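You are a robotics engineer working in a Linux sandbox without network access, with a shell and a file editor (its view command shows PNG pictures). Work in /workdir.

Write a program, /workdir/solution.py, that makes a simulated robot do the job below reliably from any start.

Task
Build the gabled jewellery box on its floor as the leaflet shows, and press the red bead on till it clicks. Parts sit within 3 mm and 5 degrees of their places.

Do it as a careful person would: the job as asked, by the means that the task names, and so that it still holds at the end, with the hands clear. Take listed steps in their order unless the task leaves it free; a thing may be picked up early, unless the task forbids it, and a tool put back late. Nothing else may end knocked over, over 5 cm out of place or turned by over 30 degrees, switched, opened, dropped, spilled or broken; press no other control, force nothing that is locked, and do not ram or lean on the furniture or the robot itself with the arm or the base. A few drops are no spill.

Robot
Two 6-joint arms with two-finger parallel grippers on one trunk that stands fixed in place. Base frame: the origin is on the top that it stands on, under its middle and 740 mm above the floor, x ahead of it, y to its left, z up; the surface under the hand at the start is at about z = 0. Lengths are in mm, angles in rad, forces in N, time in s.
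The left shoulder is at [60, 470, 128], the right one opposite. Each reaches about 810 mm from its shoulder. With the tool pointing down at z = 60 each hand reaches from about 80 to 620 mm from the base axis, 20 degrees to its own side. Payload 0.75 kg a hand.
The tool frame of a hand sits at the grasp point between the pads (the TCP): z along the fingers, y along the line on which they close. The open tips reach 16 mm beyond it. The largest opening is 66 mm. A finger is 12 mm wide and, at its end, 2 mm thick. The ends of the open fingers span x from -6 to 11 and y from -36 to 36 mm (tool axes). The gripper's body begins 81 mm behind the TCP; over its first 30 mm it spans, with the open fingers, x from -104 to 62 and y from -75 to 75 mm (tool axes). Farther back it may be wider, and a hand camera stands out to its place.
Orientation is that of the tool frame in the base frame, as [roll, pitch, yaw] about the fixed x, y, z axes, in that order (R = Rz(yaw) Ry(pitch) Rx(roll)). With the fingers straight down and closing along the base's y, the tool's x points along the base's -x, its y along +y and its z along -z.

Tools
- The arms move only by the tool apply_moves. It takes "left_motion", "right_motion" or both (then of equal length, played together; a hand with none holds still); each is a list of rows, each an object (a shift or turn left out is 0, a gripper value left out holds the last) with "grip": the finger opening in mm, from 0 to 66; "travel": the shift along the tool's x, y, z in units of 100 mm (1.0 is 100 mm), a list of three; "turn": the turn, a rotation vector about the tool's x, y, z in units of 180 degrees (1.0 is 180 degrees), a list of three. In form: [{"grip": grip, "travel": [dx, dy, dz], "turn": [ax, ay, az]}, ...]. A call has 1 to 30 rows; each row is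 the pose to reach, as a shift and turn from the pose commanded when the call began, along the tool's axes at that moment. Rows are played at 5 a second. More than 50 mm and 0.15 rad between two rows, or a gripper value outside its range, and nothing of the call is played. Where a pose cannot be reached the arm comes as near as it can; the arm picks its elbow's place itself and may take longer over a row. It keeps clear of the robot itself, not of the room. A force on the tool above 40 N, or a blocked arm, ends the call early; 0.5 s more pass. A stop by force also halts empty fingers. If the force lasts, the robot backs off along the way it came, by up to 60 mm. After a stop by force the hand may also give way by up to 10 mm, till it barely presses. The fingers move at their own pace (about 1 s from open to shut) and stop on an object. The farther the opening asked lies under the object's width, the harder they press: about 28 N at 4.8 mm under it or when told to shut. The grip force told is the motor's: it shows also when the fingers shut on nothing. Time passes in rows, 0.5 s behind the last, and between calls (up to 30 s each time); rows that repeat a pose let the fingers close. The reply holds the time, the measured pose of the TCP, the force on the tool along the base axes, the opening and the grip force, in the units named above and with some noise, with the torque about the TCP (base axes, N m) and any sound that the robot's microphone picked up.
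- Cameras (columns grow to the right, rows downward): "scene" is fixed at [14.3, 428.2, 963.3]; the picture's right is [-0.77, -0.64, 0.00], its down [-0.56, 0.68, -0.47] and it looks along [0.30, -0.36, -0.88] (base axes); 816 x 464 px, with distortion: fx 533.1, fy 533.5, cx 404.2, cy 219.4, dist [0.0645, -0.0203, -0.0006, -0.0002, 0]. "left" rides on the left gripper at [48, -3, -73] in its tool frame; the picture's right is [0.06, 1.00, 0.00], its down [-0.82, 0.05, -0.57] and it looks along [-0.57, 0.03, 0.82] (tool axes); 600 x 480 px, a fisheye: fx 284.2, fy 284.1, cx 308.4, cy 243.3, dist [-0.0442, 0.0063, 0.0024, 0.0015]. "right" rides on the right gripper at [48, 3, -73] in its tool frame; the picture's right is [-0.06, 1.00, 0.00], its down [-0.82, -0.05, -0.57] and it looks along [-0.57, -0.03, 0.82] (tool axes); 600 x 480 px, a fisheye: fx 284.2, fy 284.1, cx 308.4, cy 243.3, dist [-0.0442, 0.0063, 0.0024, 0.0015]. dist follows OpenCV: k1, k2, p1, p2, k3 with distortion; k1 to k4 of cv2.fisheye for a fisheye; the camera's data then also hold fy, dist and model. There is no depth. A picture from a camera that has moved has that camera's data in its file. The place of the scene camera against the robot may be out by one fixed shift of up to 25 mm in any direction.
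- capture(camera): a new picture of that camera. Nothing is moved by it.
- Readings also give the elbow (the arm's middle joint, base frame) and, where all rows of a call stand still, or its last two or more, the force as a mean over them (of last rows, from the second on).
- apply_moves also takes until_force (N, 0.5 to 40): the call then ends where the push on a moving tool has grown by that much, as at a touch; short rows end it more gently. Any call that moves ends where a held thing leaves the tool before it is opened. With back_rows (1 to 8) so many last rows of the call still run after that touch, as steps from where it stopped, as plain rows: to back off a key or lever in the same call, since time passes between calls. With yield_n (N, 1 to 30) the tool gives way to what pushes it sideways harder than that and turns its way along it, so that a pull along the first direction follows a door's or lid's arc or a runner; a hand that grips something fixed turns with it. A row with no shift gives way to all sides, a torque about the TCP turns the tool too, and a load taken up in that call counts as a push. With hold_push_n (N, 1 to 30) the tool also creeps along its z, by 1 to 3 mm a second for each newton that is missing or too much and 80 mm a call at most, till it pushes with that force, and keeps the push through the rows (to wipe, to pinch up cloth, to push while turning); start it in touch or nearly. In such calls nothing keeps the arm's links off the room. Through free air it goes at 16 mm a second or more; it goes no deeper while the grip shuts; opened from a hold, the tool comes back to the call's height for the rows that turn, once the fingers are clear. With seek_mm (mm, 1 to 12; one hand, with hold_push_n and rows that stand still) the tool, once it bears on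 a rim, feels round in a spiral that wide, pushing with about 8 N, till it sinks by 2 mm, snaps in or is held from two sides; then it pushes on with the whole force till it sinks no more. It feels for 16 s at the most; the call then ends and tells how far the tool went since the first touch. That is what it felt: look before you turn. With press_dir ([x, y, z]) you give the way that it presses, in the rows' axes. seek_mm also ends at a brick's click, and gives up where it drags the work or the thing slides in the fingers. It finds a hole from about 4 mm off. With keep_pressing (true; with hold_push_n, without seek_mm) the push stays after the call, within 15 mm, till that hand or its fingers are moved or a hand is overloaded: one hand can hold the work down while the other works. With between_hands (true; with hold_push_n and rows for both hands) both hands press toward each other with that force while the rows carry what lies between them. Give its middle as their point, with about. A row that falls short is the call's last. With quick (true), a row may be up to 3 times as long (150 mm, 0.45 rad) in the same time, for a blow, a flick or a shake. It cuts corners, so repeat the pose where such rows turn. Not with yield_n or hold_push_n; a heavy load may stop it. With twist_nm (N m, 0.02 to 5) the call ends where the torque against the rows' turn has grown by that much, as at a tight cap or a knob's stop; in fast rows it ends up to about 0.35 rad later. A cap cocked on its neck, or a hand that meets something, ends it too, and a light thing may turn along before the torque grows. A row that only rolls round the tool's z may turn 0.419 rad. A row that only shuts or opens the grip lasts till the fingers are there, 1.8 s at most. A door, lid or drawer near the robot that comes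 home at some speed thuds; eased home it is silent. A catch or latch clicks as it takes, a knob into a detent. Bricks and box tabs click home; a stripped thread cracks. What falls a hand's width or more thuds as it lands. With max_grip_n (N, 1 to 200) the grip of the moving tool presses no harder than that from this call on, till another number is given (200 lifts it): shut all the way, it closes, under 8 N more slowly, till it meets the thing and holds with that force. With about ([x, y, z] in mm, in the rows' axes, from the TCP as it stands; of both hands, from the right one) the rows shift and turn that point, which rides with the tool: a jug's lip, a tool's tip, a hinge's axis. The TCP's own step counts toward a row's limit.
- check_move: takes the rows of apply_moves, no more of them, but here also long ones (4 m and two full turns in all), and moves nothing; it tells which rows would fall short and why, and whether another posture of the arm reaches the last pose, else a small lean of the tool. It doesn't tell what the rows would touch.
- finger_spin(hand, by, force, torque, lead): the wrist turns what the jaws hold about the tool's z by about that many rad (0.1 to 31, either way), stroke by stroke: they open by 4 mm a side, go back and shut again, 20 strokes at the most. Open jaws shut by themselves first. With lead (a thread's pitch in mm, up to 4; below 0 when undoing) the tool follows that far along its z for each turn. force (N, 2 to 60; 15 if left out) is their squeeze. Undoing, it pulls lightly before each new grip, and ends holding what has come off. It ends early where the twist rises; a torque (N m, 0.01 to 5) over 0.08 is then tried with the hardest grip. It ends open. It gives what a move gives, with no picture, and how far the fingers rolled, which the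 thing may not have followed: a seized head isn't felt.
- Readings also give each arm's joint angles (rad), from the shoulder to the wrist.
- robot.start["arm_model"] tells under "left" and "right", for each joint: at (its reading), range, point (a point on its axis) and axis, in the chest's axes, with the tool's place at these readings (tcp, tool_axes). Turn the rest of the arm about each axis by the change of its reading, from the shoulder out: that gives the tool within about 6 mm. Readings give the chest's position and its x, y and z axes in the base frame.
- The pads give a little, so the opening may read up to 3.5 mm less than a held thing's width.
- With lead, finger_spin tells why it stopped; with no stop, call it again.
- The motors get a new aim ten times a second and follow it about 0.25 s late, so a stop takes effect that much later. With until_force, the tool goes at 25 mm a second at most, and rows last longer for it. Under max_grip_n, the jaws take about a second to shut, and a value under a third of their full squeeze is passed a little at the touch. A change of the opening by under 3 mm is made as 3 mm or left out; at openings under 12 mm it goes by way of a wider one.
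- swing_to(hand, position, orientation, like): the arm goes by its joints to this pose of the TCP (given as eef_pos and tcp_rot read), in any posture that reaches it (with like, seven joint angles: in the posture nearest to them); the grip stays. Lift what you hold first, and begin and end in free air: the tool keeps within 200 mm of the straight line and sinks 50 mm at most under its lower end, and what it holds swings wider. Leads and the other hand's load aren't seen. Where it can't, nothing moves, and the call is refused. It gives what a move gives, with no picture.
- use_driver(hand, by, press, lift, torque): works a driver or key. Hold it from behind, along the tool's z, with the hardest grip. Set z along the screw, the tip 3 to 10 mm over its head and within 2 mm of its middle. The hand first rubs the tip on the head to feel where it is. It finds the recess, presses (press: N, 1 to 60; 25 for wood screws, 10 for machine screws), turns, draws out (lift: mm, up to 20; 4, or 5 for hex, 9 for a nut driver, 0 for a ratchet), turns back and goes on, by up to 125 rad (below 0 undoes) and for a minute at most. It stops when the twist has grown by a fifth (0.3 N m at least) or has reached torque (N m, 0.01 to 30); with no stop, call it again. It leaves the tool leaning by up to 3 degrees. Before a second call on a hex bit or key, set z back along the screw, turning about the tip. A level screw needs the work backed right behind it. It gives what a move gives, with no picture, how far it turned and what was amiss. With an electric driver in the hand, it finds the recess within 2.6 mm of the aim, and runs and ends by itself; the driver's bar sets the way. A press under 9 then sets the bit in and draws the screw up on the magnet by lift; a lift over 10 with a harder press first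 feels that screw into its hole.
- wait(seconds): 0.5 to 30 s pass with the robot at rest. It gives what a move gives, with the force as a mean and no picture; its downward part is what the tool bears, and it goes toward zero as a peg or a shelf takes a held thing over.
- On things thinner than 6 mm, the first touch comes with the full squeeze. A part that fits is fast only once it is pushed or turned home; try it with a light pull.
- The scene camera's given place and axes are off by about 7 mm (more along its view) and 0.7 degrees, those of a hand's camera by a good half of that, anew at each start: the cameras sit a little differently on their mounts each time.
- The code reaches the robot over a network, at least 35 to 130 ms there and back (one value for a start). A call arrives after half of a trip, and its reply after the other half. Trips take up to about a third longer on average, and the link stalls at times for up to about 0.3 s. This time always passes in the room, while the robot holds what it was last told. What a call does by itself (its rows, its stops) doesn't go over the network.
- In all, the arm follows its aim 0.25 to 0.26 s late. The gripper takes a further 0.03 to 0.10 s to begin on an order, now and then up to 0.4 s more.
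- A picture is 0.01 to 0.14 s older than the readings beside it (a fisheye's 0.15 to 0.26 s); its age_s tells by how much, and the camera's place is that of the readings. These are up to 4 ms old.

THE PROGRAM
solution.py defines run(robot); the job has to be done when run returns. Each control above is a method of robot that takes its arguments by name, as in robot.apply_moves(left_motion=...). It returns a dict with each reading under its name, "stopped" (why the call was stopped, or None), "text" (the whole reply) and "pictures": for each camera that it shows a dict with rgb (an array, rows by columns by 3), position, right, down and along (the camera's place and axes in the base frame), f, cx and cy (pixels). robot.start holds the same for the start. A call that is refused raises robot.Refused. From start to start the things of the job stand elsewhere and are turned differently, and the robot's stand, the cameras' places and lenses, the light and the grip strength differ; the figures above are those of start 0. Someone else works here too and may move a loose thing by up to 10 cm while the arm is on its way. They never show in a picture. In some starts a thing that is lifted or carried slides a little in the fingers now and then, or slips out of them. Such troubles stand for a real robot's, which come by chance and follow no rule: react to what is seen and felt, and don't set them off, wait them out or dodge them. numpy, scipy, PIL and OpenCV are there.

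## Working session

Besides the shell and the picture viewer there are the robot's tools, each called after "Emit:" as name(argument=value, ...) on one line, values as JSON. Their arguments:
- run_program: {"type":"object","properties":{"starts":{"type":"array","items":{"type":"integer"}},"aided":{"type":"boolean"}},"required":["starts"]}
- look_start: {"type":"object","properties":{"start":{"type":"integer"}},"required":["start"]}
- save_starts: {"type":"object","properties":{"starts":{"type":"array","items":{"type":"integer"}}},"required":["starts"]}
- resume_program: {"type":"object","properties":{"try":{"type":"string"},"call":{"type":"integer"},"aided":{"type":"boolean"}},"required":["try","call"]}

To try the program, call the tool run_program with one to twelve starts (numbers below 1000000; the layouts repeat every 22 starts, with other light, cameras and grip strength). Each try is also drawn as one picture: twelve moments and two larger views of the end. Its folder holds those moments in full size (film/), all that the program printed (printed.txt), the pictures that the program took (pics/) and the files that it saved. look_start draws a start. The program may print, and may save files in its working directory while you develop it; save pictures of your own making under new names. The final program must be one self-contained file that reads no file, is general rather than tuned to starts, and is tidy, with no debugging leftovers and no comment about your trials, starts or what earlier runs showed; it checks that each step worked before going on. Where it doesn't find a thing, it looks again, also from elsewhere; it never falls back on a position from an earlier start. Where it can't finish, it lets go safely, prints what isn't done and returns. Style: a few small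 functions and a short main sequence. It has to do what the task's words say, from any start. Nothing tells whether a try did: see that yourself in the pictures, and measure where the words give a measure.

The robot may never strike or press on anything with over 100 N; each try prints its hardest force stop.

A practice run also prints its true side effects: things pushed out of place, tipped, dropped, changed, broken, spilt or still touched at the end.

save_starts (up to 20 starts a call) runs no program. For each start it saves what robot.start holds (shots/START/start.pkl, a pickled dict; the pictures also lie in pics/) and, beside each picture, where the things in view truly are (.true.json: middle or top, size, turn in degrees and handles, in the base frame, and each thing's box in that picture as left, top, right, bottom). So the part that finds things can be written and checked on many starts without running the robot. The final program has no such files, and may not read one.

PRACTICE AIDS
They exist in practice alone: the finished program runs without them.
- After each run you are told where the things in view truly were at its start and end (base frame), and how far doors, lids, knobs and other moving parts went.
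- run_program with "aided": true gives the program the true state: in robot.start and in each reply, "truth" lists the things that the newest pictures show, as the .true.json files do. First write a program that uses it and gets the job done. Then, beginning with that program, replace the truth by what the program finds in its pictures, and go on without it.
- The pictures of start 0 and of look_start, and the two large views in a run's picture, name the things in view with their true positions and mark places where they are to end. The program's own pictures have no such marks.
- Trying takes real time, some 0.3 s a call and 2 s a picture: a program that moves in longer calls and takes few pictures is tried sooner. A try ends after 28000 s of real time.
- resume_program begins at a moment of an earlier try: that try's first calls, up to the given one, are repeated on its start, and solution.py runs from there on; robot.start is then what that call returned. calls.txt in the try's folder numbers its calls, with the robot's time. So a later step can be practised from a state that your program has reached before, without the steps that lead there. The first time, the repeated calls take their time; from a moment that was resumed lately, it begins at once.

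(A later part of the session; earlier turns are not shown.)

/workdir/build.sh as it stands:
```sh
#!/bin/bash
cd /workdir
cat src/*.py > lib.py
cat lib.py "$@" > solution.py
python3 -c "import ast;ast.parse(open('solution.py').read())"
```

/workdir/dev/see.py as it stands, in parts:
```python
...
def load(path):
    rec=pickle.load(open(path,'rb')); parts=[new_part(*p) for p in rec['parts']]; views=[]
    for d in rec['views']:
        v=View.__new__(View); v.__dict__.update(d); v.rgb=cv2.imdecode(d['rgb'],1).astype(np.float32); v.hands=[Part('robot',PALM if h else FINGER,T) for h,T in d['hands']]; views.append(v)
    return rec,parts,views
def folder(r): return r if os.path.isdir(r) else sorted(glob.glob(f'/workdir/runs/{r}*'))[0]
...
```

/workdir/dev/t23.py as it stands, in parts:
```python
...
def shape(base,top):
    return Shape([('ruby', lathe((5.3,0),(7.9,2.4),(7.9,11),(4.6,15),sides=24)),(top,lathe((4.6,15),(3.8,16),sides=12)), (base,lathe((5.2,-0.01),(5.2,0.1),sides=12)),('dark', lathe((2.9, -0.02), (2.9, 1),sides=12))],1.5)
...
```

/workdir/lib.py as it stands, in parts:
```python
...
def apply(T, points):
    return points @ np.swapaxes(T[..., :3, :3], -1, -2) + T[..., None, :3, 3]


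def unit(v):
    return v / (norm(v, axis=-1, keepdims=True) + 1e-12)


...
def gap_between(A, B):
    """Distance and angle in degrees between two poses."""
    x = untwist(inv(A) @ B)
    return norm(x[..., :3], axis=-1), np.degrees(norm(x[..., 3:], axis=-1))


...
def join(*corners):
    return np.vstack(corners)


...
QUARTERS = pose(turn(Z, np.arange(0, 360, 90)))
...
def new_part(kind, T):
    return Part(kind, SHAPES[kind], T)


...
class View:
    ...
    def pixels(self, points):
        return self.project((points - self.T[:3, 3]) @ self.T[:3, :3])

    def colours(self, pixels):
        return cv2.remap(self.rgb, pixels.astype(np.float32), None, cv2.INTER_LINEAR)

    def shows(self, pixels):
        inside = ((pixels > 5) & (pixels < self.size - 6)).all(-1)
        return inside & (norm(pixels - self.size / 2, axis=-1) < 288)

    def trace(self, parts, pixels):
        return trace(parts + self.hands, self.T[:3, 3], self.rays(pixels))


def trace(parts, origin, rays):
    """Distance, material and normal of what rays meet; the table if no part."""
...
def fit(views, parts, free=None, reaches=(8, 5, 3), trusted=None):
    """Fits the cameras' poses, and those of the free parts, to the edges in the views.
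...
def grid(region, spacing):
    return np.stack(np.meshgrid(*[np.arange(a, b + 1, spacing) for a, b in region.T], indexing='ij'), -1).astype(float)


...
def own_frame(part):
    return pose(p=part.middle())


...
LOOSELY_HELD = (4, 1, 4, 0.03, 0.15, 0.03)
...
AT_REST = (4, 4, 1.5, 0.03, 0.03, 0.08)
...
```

```bash
cd /workdir
SKIP="grip|slide|shift|sink|bear|watch|stir" W=190 dev/lg 043_start0 9 11 | head -90
```

```text
775 STEP 9 frame
789 v117 INSPECT q0.72 [73.6 240.2 24.1] up [0.00 0.00 1.00] gain [107706] cpu 359
789 PLAN seat frame left from [74 240 24] az-90 t45 pad [0 0 19]  -> [0 0 116] az-90 t45 cost 0.00 cpu 359
793 v118 q0.84 d0.8/0.2  0.81/0.4
803 v119 q0.71 d0.9/0.4 [-1.9 -2.0 26.6][-0.2 -0.4 -0.8] 0.70/0.9 0.65/0.5
807 v120 q0.74 d0.2/0.0 [4.8 -1.1 19.8][-0.4 -0.2 0.5] 0.73/0.9 0.71/0.3
811 v121 q0.73 d0.3/0.0 [-0.6 0.1 10.2][-0.4 -0.2 0.6] 0.74/1.2 0.69/0.3
815 v122 q0.76 d0.2/0.1 [0.4 0.6 4.3][-0.3 -0.2 0.6] 0.74/1.2 0.73/0.4
819 v123 q0.74 d0.2/0.0 [-0.5 0.5 2.6][-0.3 -0.2 0.6] 0.71/1.1 0.73/0.3
823 v124 q0.75 d0.3/0.0 [-0.6 0.5 3.1][-0.3 -0.2 0.6] 0.72/1.3 0.72/0.5
827 v125 q0.75 d0.1/0.1 [-0.3 0.6 4.0][-0.3 -0.2 0.5] 0.72/1.3 0.74/0.5
831 v126 q0.74 d0.3/0.1 [-0.3 0.1 -4.3][-0.3 -0.3 0.7] 0.71/1.1 0.72/0.5
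835 v127 q0.74 d0.3/0.6 [-0.4 -0.6 -7.7][-0.0 0.0 0.6] 0.72/1.0 0.72/0.5
840 v128 q0.78 d0.8/0.2 [-0.5 -0.6 -7.9][0.1 0.1 0.1] 0.78/0.3 0.72/0.5
840 STEP 10 gable
840 PLAN seat gable right from [70 -352 44] az90 t70 pad [0 0 28]  -> [0 62 138] az-0 t70 cost 0.84 cpu 374
845 v129 q0.89 d8.2/0.6  0.82/0.7
845 TROUBLE Lost('the gable has moved') reach_for <- take <- carry_out [-89 551 269] [71 -361 97]
857 v130 INSPECT q0.82 [70.4 -352.2 44.6] up [-0.00 -0.00 1.00] gain [7135] cpu 380
857 PLAN seat gable right from [70 -352 45] az90 t70 pad [0 0 28]  -> [0 62 138] az-0 t70 cost 0.84 cpu 380
862 v131 q0.85 d9.0/0.5  0.78/0.7
862 TROUBLE Lost('the gable has moved') reach_for <- take <- carry_out [-90 552 268] [72 -361 96]
874 v132 INSPECT q0.81 [70.0 -352.2 44.7] up [0.00 -0.00 1.00] gain [6620] cpu 385
874 PLAN seat gable right from [70 -352 45] az90 t70 pad [0 0 28]  -> [0 62 138] az-0 t70 cost 0.84 cpu 385
879 v133 q0.94 d9.1/0.4  0.82/0.6
879 TROUBLE Lost('the gable has moved') reach_for <- take <- carry_out [-91 553 268] [72 -361 96]
891 v134 INSPECT q0.85 [70.4 -352.0 44.6] up [0.00 0.00 1.00] gain [7153] cpu 395
891 PLAN seat gable right from [70 -352 45] az90 t70 pad [0 0 28]  -> [0 62 138] az-0 t70 cost 0.84 cpu 396
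896 v135 q0.84 d8.8/0.6  0.79/0.6
896 TROUBLE Lost('the gable has moved') reach_for <- take <- carry_out [-91 553 269] [72 -361 96]
908 v136 INSPECT q0.85 [70.4 -352.2 44.6] up [-0.00 -0.00 1.00] gain [7110] cpu 405
908 PLAN seat gable right from [70 -352 45] az90 t70 pad [0 0 28]  -> [0 62 138] az-0 t70 cost 0.84 cpu 405
913 v137 q0.87 d9.5/0.5  0.80/0.7
913 TROUBLE Lost('the gable has moved') reach_for <- take <- carry_out [-91 553 269] [72 -361 96]
925 v138 INSPECT q0.77 [70.0 -352.2 44.8] up [0.00 -0.00 1.00] gain [6741] cpu 413
925 PLAN seat gable right from [70 -352 45] az90 t70 pad [0 0 28]  -> [0 62 138] az-0 t70 cost 0.84 cpu 413
930 v139 q0.91 d8.3/0.5  0.80/0.6
930 TROUBLE Lost('the gable has moved') reach_for <- take <- carry_out [-91 553 269] [71 -361 97]
942 v140 INSPECT q0.79 [69.9 -352.1 44.8] up [-0.00 0.00 1.00] gain [6696] cpu 421
942 PLAN seat gable right from [70 -352 45] az90 t70 pad [0 0 28]  -> [0 62 138] az-0 t70 cost 0.84 cpu 421
947 v141 q0.91 d8.2/0.5  0.81/0.6
947 TROUBLE Lost('the gable has moved') reach_for <- take <- carry_out [-91 553 269] [70 -361 97]
959 v142 INSPECT q0.79 [70.0 -352.2 44.7] up [-0.00 0.00 1.00] gain [6707] cpu 428
959 PLAN seat gable right from [70 -352 45] az90 t70 pad [0 0 28]  -> [0 62 138] az-0 t70 cost 0.84 cpu 429
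964 v143 q0.94 d8.9/0.5  0.83/0.5
964 TROUBLE Lost('the gable has moved') reach_for <- take <- carry_out [-91 553 269] [71 -361 97]
976 v144 INSPECT q0.77 [69.9 -352.1 44.7] up [0.00 -0.00 1.00] gain [6647] cpu 436
976 PLAN seat gable right from [70 -352 45] az90 t70 pad [0 0 28]  -> [0 62 138] az-0 t70 cost 0.84 cpu 436
981 v145 q0.91 d8.1/0.4  0.81/0.5
981 TROUBLE Lost('the gable has moved') reach_for <- take <- carry_out [-91 553 269] [70 -360 96]
993 v146 INSPECT q0.83 [70.3 -352.1 44.5] up [0.00 -0.00 1.00] gain [7131] cpu 445
993 PLAN seat gable right from [70 -352 45] az90 t70 pad [0 0 28]  -> [0 62 138] az-0 t70 cost 0.84 cpu 446
998 v147 q0.86 d8.7/0.5  0.78/0.6
998 TROUBLE Lost('the gable has moved') reach_for <- take <- carry_out [-91 553 269] [72 -361 96]
1010 v148 INSPECT q0.82 [70.3 -352.2 44.6] up [-0.00 -0.00 1.00] gain [7191] cpu 451
1010 PLAN seat gable right from [70 -352 45] az90 t70 pad [0 0 28]  -> [0 62 138] az-0 t70 cost 0.84 cpu 452
1015 v149 q0.92 d8.7/0.5  0.81/0.7
1015 TROUBLE Lost('the gable has moved') reach_for <- take <- carry_out [-91 553 269] [71 -361 95]
1027 v150 INSPECT q0.80 [70.0 -352.2 44.7] up [0.00 -0.00 1.00] gain [6611] cpu 456
1027 PLAN seat gable right from [70 -352 45] az90 t70 pad [0 0 28]  -> [0 62 138] az-0 t70 cost 0.84 cpu 457
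1032 v151 q0.93 d8.2/0.4  0.83/0.5
1032 TROUBLE Lost('the gable has moved') reach_for <- take <- carry_out [-91 553 269] [71 -360 96]
1044 v152 INSPECT q0.85 [70.3 -352.2 44.6] up [-0.00 0.00 1.00] gain [7149] cpu 466
1044 PLAN seat gable right from [70 -352 45] az90 t70 pad [0 0 28]  -> [0 62 138] az-0 t70 cost 0.84 cpu 467
1049 v153 q0.90 d9.2/0.4  0.80/0.7
1049 TROUBLE Lost('the gable has moved') reach_for <- take <- carry_out [-91 553 269] [72 -361 96]
1061 v154 INSPECT q0.80 [70.0 -352.2 44.7] up [0.00 0.00 1.00] gain [6630] cpu 474
1061 PLAN seat gable right from [70 -352 45] az90 t70 pad [0 0 28]  -> [0 62 138] az-0 t70 cost 0.84 cpu 474
1066 v155 q0.93 d8.3/0.6  0.82/0.5
1066 TROUBLE Lost('the gable has moved') reach_for <- take <- carry_out [-91 553 269] [71 -362 97]
1078 v156 INSPECT q0.80 [70.0 -352.1 44.7] up [-0.00 0.00 1.00] gain [6720] cpu 482
1078 PLAN seat gable right from [70 -352 45] az90 t70 pad [0 0 28]  -> [0 62 138] az-0 t70 cost 0.84 cpu 483
1083 v157 q0.89 d7.8/0.5  0.79/0.6
1087 REFUSED swing_to it found no way there; nothing moved
1095 v158 q0.71 d5.5/1.3 [4.2 0.4 29.2][-0.1 0.8 -0.8] 0.64/0.2 0.69/0.7
1099 v159 q0.68 d0.5/0.2 [-4.4 2.2 25.1][1.2 -0.1 0.4] 0.68/0.4 0.67/0.3
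1103 v160 q0.66 d0.2/0.1 [-0.6 0.0 11.1][0.2 0.1 0.2] 0.72/0.2 0.66/0.5
1107 v161 q0.70 d0.2/0.2 [-0.2 0.1 3.7][0.3 -0.0 0.3] 0.64/0.2 0.68/0.4
1111 v162 q0.63 d0.2/0.5 [0.7 -0.2 -5.0][0.4 -0.4 0.4] 0.61/0.4 0.65/0.5
1115 v163 q0.65 d0.3/0.1 [1.0 -0.3 -10.4][0.5 -0.8 0.3] 0.69/0.3 0.65/0.5
1119 v164 q0.67 d0.5/0.4 [1.9 0.2 -10.6][1.2 -1.8 0.5] 0.68/0.4 0.64/0.8
1124 v165 q0.66 d0.1/0.2 [1.1 -0.2 -10.7][0.9 -2.1 0.6] 0.70/0.3 0.66/0.7
1128 v166 q0.68 d0.1/0.4 [1.2 -0.1 -10.7][1.4 -2.6 0.4] 0.68/0.4 0.66/0.5
1132 v167 q0.66 d1.7/1.3 [-0.7 -1.0 -11.4][0.1 -2.9 -0.2] 0.71/0.2 0.64/0.5
1136 v168 q0.68 d0.9/0.9 [-1.4 -1.5 -11.6][-0.1 -2.7 -0.9] 0.68/0.3 0.63/0.6
1140 v169 q0.71 d0.3/0.5 [-0.7 -1.3 -11.8][-0.4 -2.9 -1.2] 0.70/0.4 0.64/0.8
1145 v170 q0.72 d2.8/4.0 [0.7 -0.9 -12.2][-1.3 -3.7 -0.6] 0.69/0.4 0.66/0.6
1158 v171 q0.79 d3.5/7.2 [2.6 0.5 -12.0][0.3 -7.2 0.8] 0.79/0.6 0.76/0.9 0.73/1.0
1158 _work:2232 <- g:2159 <- build:2111 <- build:2237 <- run:2121 <- run:2243 Enough()
```

```bash
cd /workdir && ls -la --time-style=full-iso runs/043_start*/film.png && ./build.sh && export OMP_NUM_THREADS=1 && cd dev && python3 see.py 043_start0 129 130 157 158 170 171 r=0 s=0.6 c=3 2>&1 | tail -5; cat see.py | head -60
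```

```text
-rw-r--r-- 1 agent agent 1589855 1970-01-01 00:00:00.000000000 +0000 runs/043_start0/film.png
-rw-r--r-- 1 agent agent 1504941 1970-01-01 00:00:00.000000000 +0000 runs/043_start13/film.png
-rw-r--r-- 1 agent agent 1514288 1970-01-01 00:00:00.000000000 +0000 runs/043_start4/film.png
-rw-r--r-- 1 agent agent 1563552 1970-01-01 00:00:00.000000000 +0000 runs/043_start9/film.png
from draw import *
import os
def load(path):
    rec=pickle.load(open(path,'rb')); parts=[new_part(*p) for p in rec['parts']]; views=[]
    for d in rec['views']:
        v=View.__new__(View); v.__dict__.update(d); v.rgb=cv2.imdecode(d['rgb'],1).astype(np.float32); v.hands=[Part('robot',PALM if h else FINGER,T) for h,T in d['hands']]; views.append(v)
    return rec,parts,views
def folder(r): return r if os.path.isdir(r) else sorted(glob.glob(f'/workdir/runs/{r}*'))[0]
if __name__=='__main__':
    o=dict(a.split('=') for a in sys.argv[2:] if '=' in a); ims=[]; R=float(o.get('r',110)); S=float(o.get('s',2))
    for n in [a for a in sys.argv[2:] if '=' not in a]:
        rec,parts,views=load(folder(sys.argv[1])+'/v%03d.pkl'%int(n)); p=parts[rec['part']]
        for k,v in enumerate(views):
            if 'v' in o and k!=int(o['v']): continue
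            c=v.pixels(apply(p.T,np.array([[0,0,float(o['z'])]])) if 'z' in o else p.middle()[None])[0]
            raw='raw' in o
            ims.append(overlay(v,[] if raw else parts,scale=S,hits='hits' in o,hands='hands' in o,crop=(c,R) if R else None,label=f'{n} {v.side}',gamma=float(o.get('g',0.7))))
    sheet(ims,int(o.get('c',2)))
```

```bash
cd /workdir && SKIP="grip|slide|shift|sink|bear|watch|stir| v[0-9]+ .* q0.*OFF" W=200 dev/lg 043_start9 0 5 | head -70
```

```text
46 calibrated ['0.62', '0.75', '0.70', '0.84', '0.67', '0.80', '0.71', '0.84', '0.86', '0.75', '0.83', '0.82', '0.72', '0.80'] cpu 12
46 found 1 frame[73 240 24][-0.0 -0.0 1.0] insert[77 -205 39][0.0 0.0 1.0] panel[-36 240 25][0.0 -0.0 1.0] panel[-205 270 13][-0.0 -0.0 1.0] beam[-161 12 23][0.0 0.0 1.0] bead[-164 155 21][-0.0 -0.0 1
46 STEP 0 post
46 PLAN seat post left from [-79 382 60] az-90 t60 pad [0 0 52]  -> [41 -80 64] az-90 t60 cost 0.11 cpu 104
50 v002 q0.86 d0.6/0.3  0.81/0.2
54 will drop [0, 5, 9, 11, 13, 15]
55 DROP post at [-88 320 104] of 3 swings, length 497
56 TROUBLE Trouble('left the tool (practice)') travel <- put_in <- carry_out [-87 325 125] [-89 -411 275]
100 found 3 post[-87 269 20][1.0 0.0 -0.0] missing [] cpu 135
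112 v004 INSPECT q0.59 [-87.1 268.7 19.9] up [-0.02 1.00 -0.00] gain [7591 7551 7016 7056 6736 6731 6230 6235] cpu 150
112 PLAN seat post left from [-21 382 60] az-90 t60 pad [0 0 52]  -> [41 -80 64] az-90 t60 cost 0.11 cpu 150
117 v005 q0.90 d0.6/1.2  0.84/0.4
154 STEP 1 post
154 PLAN seat post left from [37 382 60] az0 t50 pad [0 0 64]  -> [-41 -80 64] az-90 t50 cost 0.27 cpu 154
161 v013 q0.81 d0.7/0.2  0.78/0.5
197 STEP 2 post
197 PLAN seat post left from [95 382 60] az-90 t45 pad [0 0 64]  -> [41 80 64] az-0 t45 cost 0.15 cpu 160
204 v021 q0.89 d0.8/1.2  0.82/0.5
236 STEP 3 post
236 PLAN hold post left from [-87 269 20] az171 t1 pad [0 0 24]   cost 3.22 cpu 168
242 v028 q0.96 d0.3/0.3  0.90/0.4
253 v029 q0.79 d0.7/0.7  0.83/0.3 0.71/0.7
253 EXAMINED pad [-1 -1 23] change 1.1/90.2
253 PLAN seat post right from OTHER pad [0 0 64]  -> [-41 80 64] az90 t15 cost 0.79 cpu 171
261 v030 q0.72 d1.1/0.4  0.68/0.4
299 STEP 4 long wall
299 PLAN seat long wall right from [-75 -205 50] az90 t25 pad [0 0 60]  -> [41 0 66] az90 t25 cost 0.00 cpu 177
304 v038 q0.65 d0.5/0.2  0.77/0.7
363 STEP 5 long wall
363 PLAN seat long wall right from [-133 -205 50] az90 t30 pad [0 0 60]  -> [-41 0 66] az90 t30 cost 0.00 cpu 185
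368 v052 q0.93 d0.8/0.2  0.90/0.9
373 DROP long wall at [-119 -174 113] of 2 swings, length 252
374 TROUBLE Trouble('left the tool (practice)') travel <- put_in <- carry_out [-90 546 270] [-118 -176 144]
422 found 53 long wall[-118 -173 49][-0.0 -0.0 1.0] missing [] cpu 219
434 v054 INSPECT q0.92 [-117.8 -172.6 49.3] up [0.00 0.00 1.00] gain [18431] cpu 229
434 PLAN seat long wall right from [-118 -173 49] az90 t10 pad [0 0 60]  -> [-41 0 66] az90 t10 cost 0.00 cpu 229
439 v055 q0.95 d1.2/0.2  0.92/0.8
```

```bash
cd /workdir && SKIP="grip|slide|shift|sink|bear|watch|stir| v[0-9]+ .* q0.*OFF" W=210 dev/lg 043_start4 0 8 | head -110
```

```text
46 calibrated ['0.54', '0.72', '0.68', '0.70', '0.64', '0.79', '0.73', '0.77', '0.80', '0.73', '0.76', '0.82', '0.73', '0.84'] cpu 14
46 found 1 frame[73 240 24][-0.0 0.0 1.0] insert[24 -192 39][-0.0 0.0 1.0] panel[-36 240 25][0.0 -0.0 1.0] panel[-197 168 20][-0.1 -0.0 1.0] beam[-176 -60 22][-0.0 0.1 1.0] bead[-79 126 20][-0.0 0.0 1.0] missin
46 STEP 0 post
46 PLAN seat post left from [-21 382 60] az-90 t75 pad [0 0 52]  -> [41 -80 64] az-90 t75 cost 0.31 cpu 111
51 v002 q0.64 d0.5/0.7  0.64/0.2
55 will drop [2, 5, 9, 11, 12, 15]
92 STEP 1 post
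92 PLAN seat post left from [-79 382 60] az0 t55 pad [0 0 64]  -> [-41 -80 64] az-90 t55 cost 0.19 cpu 115
99 v011 q0.84 d1.0/0.4  0.83/0.4
134 STEP 2 post
134 PLAN seat post left from [37 382 60] az-90 t45 pad [0 0 64]  -> [41 80 64] az-0 t45 cost 0.15 cpu 121
141 v019 q0.88 d1.2/1.1  0.83/0.7
146 DROP post at [-13 261 96] of 2 swings, length 321
147 TROUBLE Trouble('left the tool (practice)') travel <- put_in <- carry_out [1 247 126] [-139 -411 272]
191 found 20 post[5 247 32][-0.1 -1.0 0.2] missing [] cpu 150
202 v021 INSPECT q0.59 [4.7 247.2 32.5] up [-0.15 -0.97 0.18] gain [5224 5205 4049 4068 4650 4685 3510 3476] cpu 167
202 PLAN seat post left from [95 382 60] az-90 t45 pad [0 0 64]  -> [41 80 64] az-0 t45 cost 0.15 cpu 167
207 v022 q0.87 d0.7/1.1  0.85/0.5
239 STEP 3 post
239 PLAN seat post left from [5 247 33] az115 t17 pad [0 0 52]  -> [-41 80 64] az-90 t65 cost 0.92 cpu 171
245 v029 q0.81 d0.5/0.4  0.85/1.0
255 v030 q0.74 d0.8/0.2  0.74/0.7 0.74/0.4
255 EXAMINED pad [1 -1 53] change 2.3/89.9
255 PLAN hold post right from OTHER pad [0 0 10]   cost 2.32 cpu 176
258 REFUSED swing_to it found no way there; nothing moved
259 REFUSED swing_to it found no way there; nothing moved
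260 REFUSED swing_to it found no way there; nothing moved
265 v031 q0.74 d1.6/0.2  0.73/0.4
277 v032 q0.57 d0.2/0.7  0.77/0.7 0.62/0.5
277 EXAMINED pad [-1 0 11] change 0.8/90.7
277 PLAN seat post left from OTHER pad [0 0 64]  -> [-41 80 64] az-90 t65 cost 0.52 cpu 179
283 v033 q0.88 d1.7/0.2  0.75/0.7
321 STEP 4 long wall
321 PLAN seat long wall right from [-75 -205 50] az90 t30 pad [0 0 60]  -> [41 0 66] az90 t30 cost 0.00 cpu 184
326 v041 q0.88 d0.2/0.1  0.86/0.4
377 STEP 5 long wall
377 PLAN seat long wall right from [-133 -205 50] az90 t20 pad [0 0 60]  -> [-41 0 66] az90 t20 cost 0.00 cpu 191
382 v053 q0.96 d0.9/0.2  0.91/0.8
387 DROP long wall at [-106 -43 154] of 2 swings, length 249
388 TROUBLE Trouble('left the tool (practice)') travel <- put_in <- carry_out [-140 552 269] [-105 -42 185]
433 found 54 long wall[-130 -31 27][-1.0 -0.1 -0.0] beam[-169 -56 20][-1.0 0.0 -0.0] missing [] cpu 230
444 v055 INSPECT q0.72 [-130.0 -30.4 26.6] up [-0.99 -0.14 -0.04] gain [43485] cpu 237
444 PLAN hold long wall right from [-130 -30 27] az39 t68 pad [0 -70 5] SCOOP 15  cost 2.76 cpu 239
449 v056 q0.64 d0.5/0.6  0.78/0.8
459 v057 q0.88 d2.1/0.6  0.82/0.5 0.85/0.1
459 EXAMINED pad [-0 -70 7] change 2.1/0.6
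459 PLAN seat long wall left from OTHER pad [0 0 60]  -> [-41 0 66] az-90 t40 cost 0.48 cpu 241
463 REFUSED swing_to it found no way there; nothing moved
464 REFUSED swing_to it found no way there; nothing moved
468 v058 q0.71 d4.9/1.0  0.73/1.0
586 v085 q-1.00 d0.0/0.0 [-0.0 -0.0 -70.1][0.0 0.0 0.1] 0.48/1.5 0.63/0.9
599 PLAN seat long wall left from [-45 -1 70] az-90 t40 pad [0 0 60]  -> [-41 0 66] az-90 t40 cost 0.02 cpu 270
609 TROUBLE Lost('the long wall is not where it was') take <- carry_out [-45 4 145] [-140 -410 270]
623 PLAN seat long wall left from [-42 -0 66] az-86 t40 pad [0 0 60]  -> [-41 0 66] az-90 t40 cost 0.02 cpu 276
633 TROUBLE Lost('the long wall is not where it was') take <- carry_out [-46 5 142] [-140 -412 270]
647 v090 q-1.00 d0.0/0.0 [-0.0 -0.0 -76.0][0.0 0.0 0.1] 0.66/0.6 0.36/0.9 0.49/0.9
647 TROUBLE Lost('the long wall is not where it was') locate <- locate <- check <- make_sure [-140 553 268] [-52 20 144]
691 found 91 long wall[-3 -10 31][-1.0 -0.0 0.0] post[-43 -134 41][-0.0 -1.0 0.2] missing [] cpu 322
691 STEP 1 post
702 v092 INSPECT q0.68 [-43.0 -133.3 41.2] up [-0.02 -0.98 0.19] gain [6503 6383 5514 5635 6061 6195 5353 5219] cpu 340
702 PLAN seat post right from [-43 -133 41] az87 t24 pad [0 0 52]  -> [-41 -80 64] az0 t55 cost 0.89 cpu 340
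718 v094 q0.59 d0.3/0.6  0.69/0.3 0.64/0.3
718 EXAMINED pad [-1 0 52] change 0.7/179.9
718 PLAN hold post left from OTHER pad [0 0 10]   cost 2.10 cpu 345
724 v095 q0.71 d1.1/0.6  0.79/0.6
737 v096 q0.56 d1.0/1.9  0.63/1.4 0.71/0.7
737 EXAMINED pad [-1 -0 9] change 0.8/1.9
737 PLAN seat post right from OTHER pad [0 0 52]  -> [-41 -80 64] az0 t0 cost 0.38 cpu 347
743 v097 q0.72 d0.9/1.5  0.75/0.3
1098 TROUBLE Trouble('the post does not go in') put_in <- carry_out [7 48 151] [-31 -78 77]
1109 v185 q0.51 d0.5/1.0  0.65/0.7 0.68/0.7
1109 EXAMINED pad [-2 -0 27] change 3.2/89.0
1109 PLAN hold post left from OTHER pad [0 0 10]   cost 3.90 cpu 402
1116 v186 q0.74 d0.9/0.9  0.78/0.3
1128 v187 q0.63 d0.9/0.4  0.74/0.9 0.69/0.5
1128 EXAMINED pad [0 -0 10] change 0.9/90.2
1128 PLAN seat post right from OTHER pad [0 0 52]  -> [-41 -80 64] az0 t0 cost 0.42 cpu 405
1135 v188 q0.53 d2.1/0.3  0.68/0.4
1302 >> apply_moves stopped in row 6 (right hand): the force on the tool passed its limit at 56 N (the readings are from after the stop) (hand on the other arm); the commanded pose is now the measured one right
1302 TROUBLE Trouble('stopped in row 6 (right hand): the force on the tool passed its limit at 56 N (the readings moved <- play <- come_down <- line_up <- enter <- <genexpr> <- put_in <- carry_out [-104 7 96] [
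1313 v228 q0.76 d0.5/0.4  0.74/0.4 0.77/0.8
1313 EXAMINED pad [-2 -0 29] change 3.0/89.6
1313 PLAN seat post left from OTHER pad [0 0 64]  -> [-41 -80 64] az-90 t45 cost 2.04 cpu 454
1318 REFUSED swing_to it found no way there; nothing moved
1319 REFUSED swing_to it found no way there; nothing moved
1320 REFUSED swing_to it found no way there; nothing moved
1324 v229 q0.24 d0.6/2.0  0.31/0.5
1485 v267 q-1.00 d0.0/0.0 [-1.8 -4.2 -0.3][-1.1 0.1 0.3] 0.28/1.0 0.55/0.9
1485 TROUBLE Lost('the post is not where it was') locate <- locate <- measure <- enter <- <genexpr> <- put_in <- carry_out [-42 -78 95] [-134 -109 126]
1496 v268 q0.70 d1.7/0.8  0.67/0.6 0.68/0.6
1496 EXAMINED pad [0 -3 50] change 4.0/90.5
1496 PLAN hold post right from OTHER pad [0 0 10]   cost 2.19 cpu 487
1500 REFUSED swing_to it found no way there; nothing moved
1501 REFUSED swing_to it found no way there; nothing moved
1505 v269 q0.65 d0.7/0.2  0.53/0.3
1518 v270 q0.40 d0.4/0.7  0.43/0.7 0.30/0.1
1518 EXAMINED pad [0 -1 9] change 1.2/179.3
1518 PLAN seat post left from OTHER pad [0 0 64]  -> [-41 -80 64] az-90 t55 cost 0.30 cpu 493
1525 v271 q0.82 d1.3/0.5  0.72/0.2
1753 v326 q-1.00 d0.0/0.0 [-10.5 -4.3 0.7][-0.5 3.3 -0.0] 0.23/1.1 0.51/0.6
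1753 TROUBLE Lost('the post is not where it was') locate <- locate <- measure <- line_up <- enter <- <genexpr> <- put_in <- carry_out [-49 -77 88] [-117 -123 136]
1763 v327 q0.52 d8.2/9.9  0.50/0.2 0.54/0.3
1763 EXAMINED pad [1 1 42] change 4.6/91.4
1763 PLAN hold post right from OTHER pad [0 0 10]   cost 4.03 cpu 540
1770 v328 q-1.00 d0.0/0.0  0.13/0.2
1770 TROUBLE Lost('the post is not where it was') locate <- locate <- reach_for <- take <- carry_out [-90 70 267] [-106 12 234]
1779 v329 q0.47 d1.4/3.4  0.56/0.6 0.42/0.3
1779 EXAMINED pad [0 0 41] change 1.5/3.4
1779 PLAN seat post right from OTHER pad [0 0 64]  -> [-41 -80 64] az90 t35 cost 2.01 cpu 544
1786 v330 q0.70 d2.4/3.6  0.67/0.5
```

View /workdir/my/a.png

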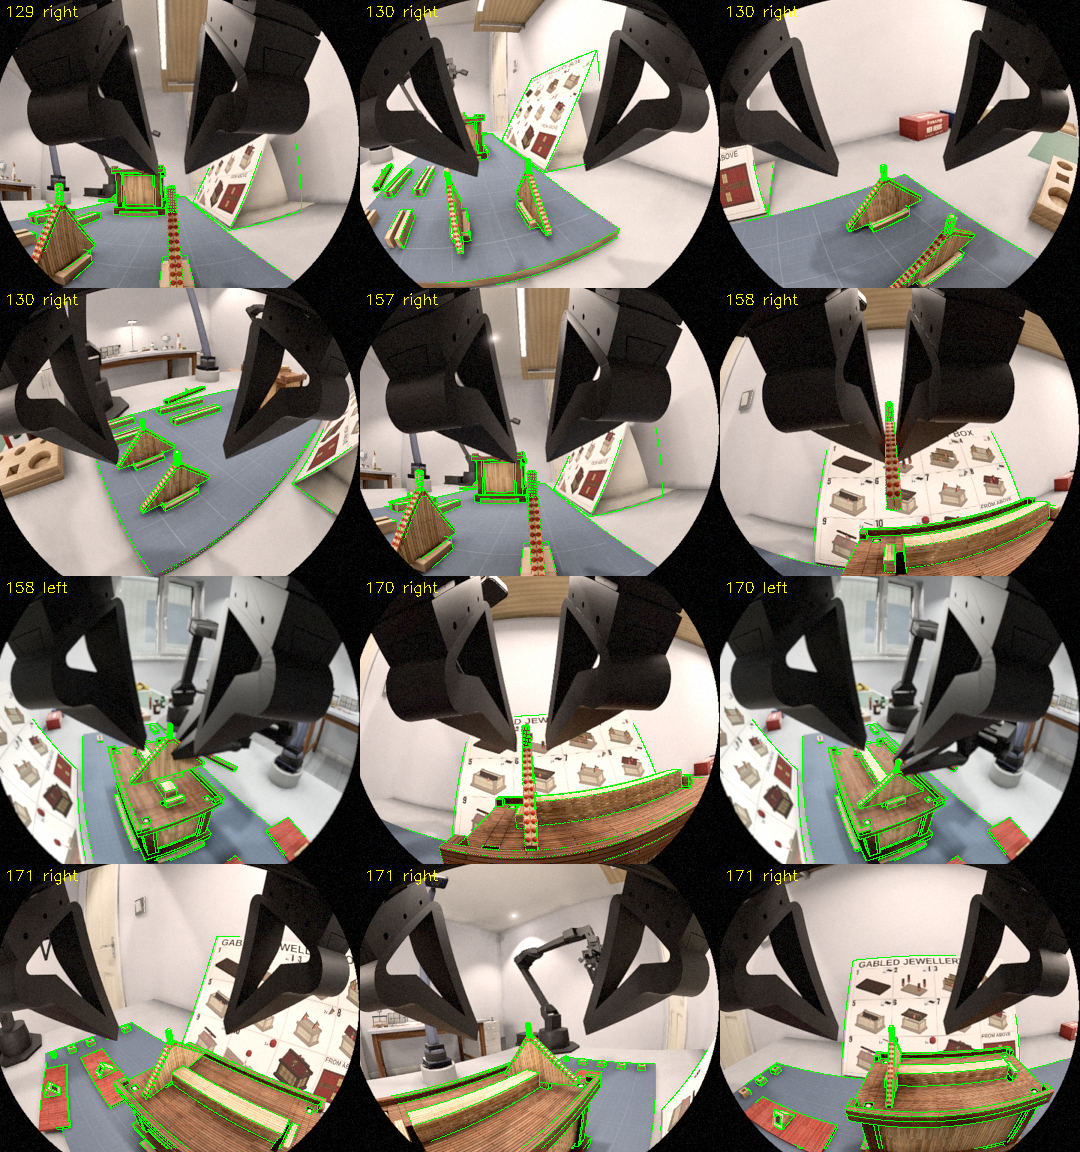

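```bash
cd /workdir/dev && export OMP_NUM_THREADS=1 && cat > t44.py <<'EOF'
"""pre-grasp looks with other priors"""
from see import *
import re
for run in sys.argv[1:]:
    out=[]
    for f in sorted(glob.glob(folder(run)+'/v*.pkl'))[:400]:
        r=pickle.load(open(f,'rb'))
        if r['tag']!='locate' or len(r['views'])!=1 or tuple(r['spread'])!=AT_REST: continue
        row=[]
        for spread in (AT_REST,(1,1,0.7,0.02,0.02,0.04),(0.6,0.6,0.5,0.015,0.015,0.03)):
            rec,parts,views=load(f); parts=[new_part(*p) for p in rec['before']]; p=parts[rec['part']]; T0=p.T
            for v in views: v.T=v.expected
            q,=fit(views,parts,{p:(own_frame(p),spread)},(12,8,5,3),[parts[i] for i in rec['fixed']])
            row.append('q%.2f %.1f/%.1f'%(q,*gap_between(T0,p.T)))
        out.append(f[-8:-4]+' '+p.kind+' '+' | '.join(row))
    print(run); print('\n'.join(out[:22]))
EOF
timeout 500 python3 t44.py 043_start0 042_start23
```

```text
043_start0
v002 post q0.77 2.0/1.1 | q0.77 0.7/1.9 | q0.74 0.3/1.6
v005 post q0.66 0.5/0.6 | q0.66 0.3/0.4 | q0.63 0.2/0.3
v016 post q0.84 2.0/0.5 | q0.84 0.7/0.5 | q0.84 0.4/0.4
v024 post q0.79 0.6/1.1 | q0.79 0.5/0.9 | q0.80 0.4/0.7
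v031 post q0.88 2.8/1.0 | q0.86 0.8/0.5 | q0.85 0.6/0.5
v038 long wall q0.82 2.0/0.1 | q0.85 0.3/0.2 | q0.85 0.2/0.2
v050 long wall q0.95 3.0/0.2 | q0.96 0.4/0.1 | q0.95 0.2/0.0
v053 long wall q0.56 0.5/0.1 | q0.55 0.2/0.2 | q0.55 0.2/0.2
v065 short wall q0.82 0.9/1.0 | q0.81 0.2/0.3 | q0.80 0.1/0.2
v085 short wall q0.69 1.0/0.6 | q0.67 0.6/0.6 | q0.68 0.3/0.4
v100 insert q0.96 0.2/0.4 | q0.96 0.2/0.4 | q0.96 0.1/0.3
v103 insert q0.96 0.1/0.5 | q0.96 0.1/0.5 | q0.96 0.1/0.5
v118 frame q0.84 0.8/0.2 | q0.84 0.4/0.2 | q0.84 0.3/0.2
v129 gable q0.89 8.2/0.6 | q0.57 0.4/0.4 | q0.57 0.2/0.4
v131 gable q0.85 9.0/0.5 | q0.56 0.1/0.2 | q0.56 0.1/0.2
v133 gable q0.94 9.1/0.4 | q0.60 0.4/0.7 | q0.61 0.1/0.7
v135 gable q0.84 8.8/0.6 | q0.52 0.1/0.3 | q0.55 0.1/0.3
v137 gable q0.87 9.5/0.5 | q0.55 0.2/0.3 | q0.55 0.1/0.3
v139 gable q0.91 8.3/0.5 | q0.59 0.4/0.4 | q0.59 0.3/0.4
v141 gable q0.91 8.2/0.5 | q0.60 0.4/0.8 | q0.61 0.2/0.4
v143 gable q0.94 8.9/0.5 | q0.60 0.3/0.4 | q0.60 0.2/0.5
v145 gable q0.91 8.1/0.4 | q0.56 0.5/0.7 | q0.58 0.2/0.6
042_start23
v002 post q0.75 1.8/0.6 | q0.77 0.9/0.6 | q0.78 0.5/0.5
v010 post q0.85 0.9/0.5 | q0.86 0.4/0.4 | q0.85 0.2/0.3
v019 post q0.79 1.9/1.0 | q0.85 0.5/0.4 | q0.85 0.3/0.3
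v027 post q0.80 2.4/0.7 | q0.81 0.7/0.2 | q0.79 0.4/0.2
v034 long wall q0.88 0.3/0.1 | q0.87 0.1/0.2 | q0.87 0.0/0.2
v047 long wall q0.89 0.7/0.2 | q0.90 0.3/0.3 | q0.90 0.2/0.2
v061 short wall q0.90 0.2/0.4 | q0.91 0.2/0.4 | q0.88 0.2/0.3
v083 short wall q0.67 0.6/0.3 | q0.69 0.4/0.3 | q0.69 0.2/0.3
v097 insert q0.83 0.7/0.2 | q0.83 0.5/0.1 | q0.83 0.4/0.1
v111 frame q0.85 0.3/0.4 | q0.85 0.1/0.4 | q0.85 0.1/0.4
v119 gable q0.62 0.3/0.1 | q0.66 0.2/0.1 | q0.66 0.2/0.2
v135 gable q0.79 0.6/0.4 | q0.82 0.5/0.5 | q0.81 0.4/0.5
v146 panel q0.97 0.4/0.1 | q0.97 0.4/0.1 | q0.98 0.4/0.2
v149 panel q0.86 0.8/0.8 | q0.85 0.4/0.7 | q0.85 0.2/0.7
v157 panel q0.98 0.5/0.4 | q0.98 0.3/0.4 | q0.98 0.2/0.3
v165 beam q0.84 0.5/0.1 | q0.84 0.5/0.1 | q0.86 0.4/0.1
v180 bead q0.55 0.9/0.5 | q0.38 0.2/0.0 | q0.38 0.2/0.0
v195 bead q0.53 0.3/0.1 | q0.53 0.1/0.0 | q0.53 0.1/0.0
```

```bash
cd /workdir/dev && export OMP_NUM_THREADS=1 && (python3 see.py 043_start9 4 29 r=70 s=2 c=5 raw=1 g=0.6; cp ../my/a.png ../my/b.png; python3 see.py 043_start4 21 30 32 r=70 s=2 c=5 raw=1 g=0.6; python3 -c "
import cv2,numpy as np
a,b=cv2.imread('../my/b.png'),cv2.imread('../my/a.png'); w=max(a.shape[1],b.shape[1])
cv2.imwrite('../my/a.png',np.vstack([np.pad(x,((0,0),(0,w-x.shape[1]),(0,0))) for x in (a,b)]))")
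```

```text
(no output)
```

View /workdir/my/a.png

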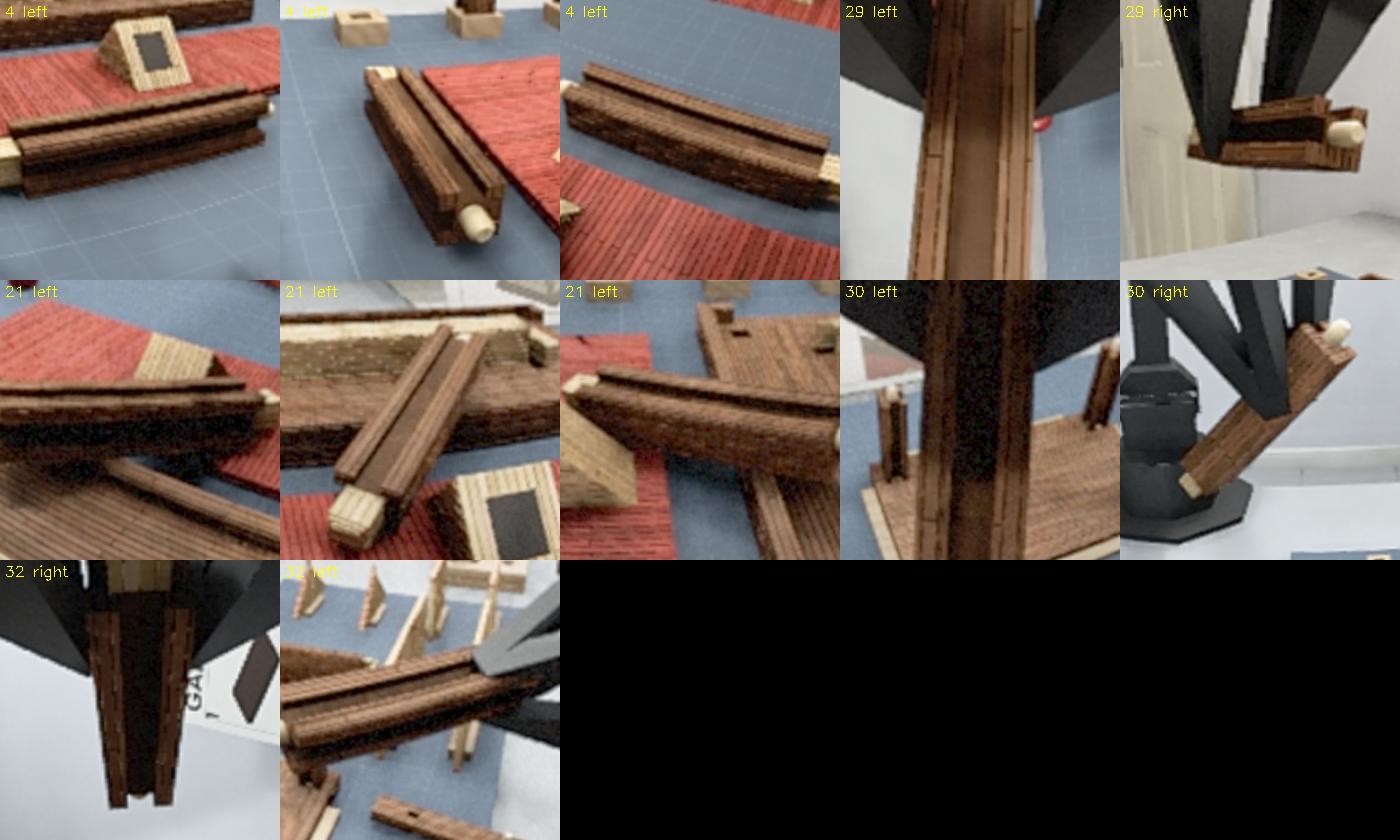

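```bash
cd /workdir/dev && export OMP_NUM_THREADS=1 && cat > t45.py <<'EOF'
"""groove contrast per face"""
from see import *
def contrasts(view, post, others):
    out=[]
    face = grid(np.array([(-8, -6, 6), (-8, 6, 70)]), 1)[0][:, ::2]
    for T in post.T @ QUARTERS:
        points = apply(T, face); back = view.T[:3, 3] - points; pixel = view.pixels(points)
        shown = view.shows(pixel) & (unit(back) @ -T[:3, 0] > 0.35) & (view.trace(others, pixel.reshape(-1, 2))[0].reshape(pixel.shape[:2]) > norm(back, axis=-1) - 2)
        rows = shown.all(0)
        if rows.sum() < 6: out.append(None); continue
        light = np.log(view.colours(pixel).sum(-1) + 20)[:, rows]
        out.append((np.median(np.minimum(light[:2].mean(0), light[-2:].mean(0)) - light[4:9].mean(0)), rows.sum(), (unit(back) @ -T[:3, 0]).mean(), -T[2,0]))
    return out
if __name__=='__main__':
  for run in sys.argv[1:]:
    for d in sorted(glob.glob(f'/workdir/runs/{run}*')):
      for f in sorted(glob.glob(d+'/v*.pkl'))[:100]:
        r=pickle.load(open(f,'rb'))
        if r['parts'][r['part']][0]!='post' or not (r['tag']=='inspect' or tuple(r['spread'])==LOOSELY_HELD): continue
        rec,parts,views=load(f); p=parts[rec['part']]; cs=[contrasts(v,p,[o for o in parts if o is not p]) for v in views]
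        print(f[14:], r['tag'][:3], ' | '.join(' '.join('%.2f(c%.1f u%.1f)'%(c[k][0],c[k][2],c[k][3]) for c in cs if c[k]) for k in range(4)))
EOF
timeout 550 python3 t45.py 037 042_start24 043 2>&1 | cut -c1-210 | head -60
```

```text
037_start13/v029.pkl ins 2.13(c0.6 u1.0) 1.34(c0.6 u1.0) 1.10(c0.4 u1.0) | 0.36(c0.6 u-0.0) 0.38(c0.3 u-0.0) |  | -0.17(c0.8 u0.0)
037_start13/v031.pkl loc 0.17(c0.7 u1.0) |  |  | 
037_start4/v035.pkl ins  |  |  | 
037_start4/v037.pkl ins 1.55(c0.4 u1.0) 0.58(c0.4 u1.0) 1.80(c0.5 u1.0) |  |  | 0.46(c0.9 u0.0) 0.09(c0.7 u0.0)
037_start4/v038.pkl ins 1.76(c0.5 u1.0) 0.75(c0.6 u1.0) 1.84(c0.5 u1.0) |  |  | 0.06(c0.8 u0.0) 0.05(c0.7 u0.0)
042_start24/v005.pkl ins  | 1.44(c0.6 u1.0) 1.11(c0.6 u1.0) 0.52(c0.7 u1.0) | -0.34(c0.5 u-0.0) 0.03(c0.5 u-0.0) | 
042_start24/v030.pkl ins  | 1.83(c0.6 u1.0) 1.56(c0.5 u1.0) | -0.26(c0.7 u-0.0) -0.27(c0.5 u-0.0) | 
042_start24/v031.pkl ins  |  | 1.88(c0.6 u1.0) 1.50(c0.5 u1.0) | -0.19(c0.7 u-0.0) -0.18(c0.5 u-0.0)
042_start24/v032.pkl ins -0.09(c0.7 u-0.0) -0.24(c0.9 u-0.0) | -0.06(c0.4 u-0.0) -0.01(c0.5 u-0.0) | -0.05(c0.6 u0.0) | 
042_start24/v034.pkl ins  |  | 1.77(c0.6 u1.0) 1.81(c0.4 u1.0) | -0.23(c0.7 u-0.0) -0.22(c0.6 u-0.0)
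042_start24/v035.pkl ins -0.10(c0.7 u0.0) -0.41(c0.9 u0.0) | -0.07(c0.4 u0.0) -0.01(c0.5 u0.0) | -0.04(c0.6 u-0.0) | 
042_start24/v046.pkl ins -0.21(c0.5 u0.0) -0.10(c0.6 u0.0) | 1.47(c0.6 u1.0) 0.53(c0.7 u1.0) |  | 
042_start24/v047.pkl ins -0.21(c0.7 u-0.0) -0.17(c0.5 u-0.0) |  |  | 1.91(c0.6 u1.0) 1.49(c0.5 u1.0)
042_start24/v048.pkl ins -0.23(c0.7 u-0.0) -0.18(c0.4 u-0.0) -0.33(c0.6 u-0.0) |  |  | 1.81(c0.6 u1.0) 1.13(c0.6 u1.0) 1.63(c0.4 u1.0)
042_start24/v049.pkl ins  |  | -0.10(c0.6 u0.4) -0.04(c1.0 u0.4) | -0.34(c0.7 u0.2) -0.26(c1.0 u0.2)
043_start0/v004.pkl ins 0.41(c0.4 u-0.1) | 0.75(c0.8 u1.0) 1.13(c0.4 u1.0) 0.55(c0.8 u1.0) | -0.28(c0.8 u0.1) | 
043_start0/v006.pkl loc  | 0.71(c0.9 u0.8) | -0.08(c0.8 u0.4) | 
043_start13/v028.pkl ins 2.24(c0.4 u1.0) 1.56(c0.6 u1.0) 0.68(c0.8 u1.0) | -0.34(c0.6 u-0.0) |  | 0.13(c0.7 u0.0)
043_start13/v030.pkl loc 0.30(c0.7 u1.0) | -0.06(c0.9 u0.2) |  | 
043_start4/v021.pkl ins 0.38(c0.8 u0.1) | 1.68(c0.4 u1.0) 0.55(c0.6 u1.0) 1.56(c0.6 u1.0) | -0.25(c0.6 u-0.1) | 
043_start4/v030.pkl loc  | 0.55(c1.0 u0.7) | -0.27(c0.8 u0.1) | 
043_start4/v032.pkl loc 1.50(c0.7 u1.0) |  |  | 0.67(c0.5 u-0.3) 0.75(c0.4 u-0.3)
043_start4/v092.pkl ins 0.56(c0.5 u0.0) | 1.65(c0.4 u1.0) 0.38(c0.7 u1.0) 1.86(c0.4 u1.0) | -0.26(c0.8 u-0.0) | 
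043_start4/v094.pkl loc 0.68(c0.8 u0.4) | 0.87(c1.0 u0.6) |  | 
043_start4/v096.pkl loc  | 0.08(c0.7 u-0.5) | 0.16(c0.3 u0.7) | 
043_start9/v004.pkl ins 0.43(c0.8 u0.0) |  | -0.22(c0.6 u-0.0) | 1.92(c0.4 u1.0) 0.93(c0.4 u1.0) 1.17(c0.7 u1.0)
043_start9/v029.pkl loc 1.30(c0.4 u0.3) |  |  | 0.31(c0.9 u0.9)
```

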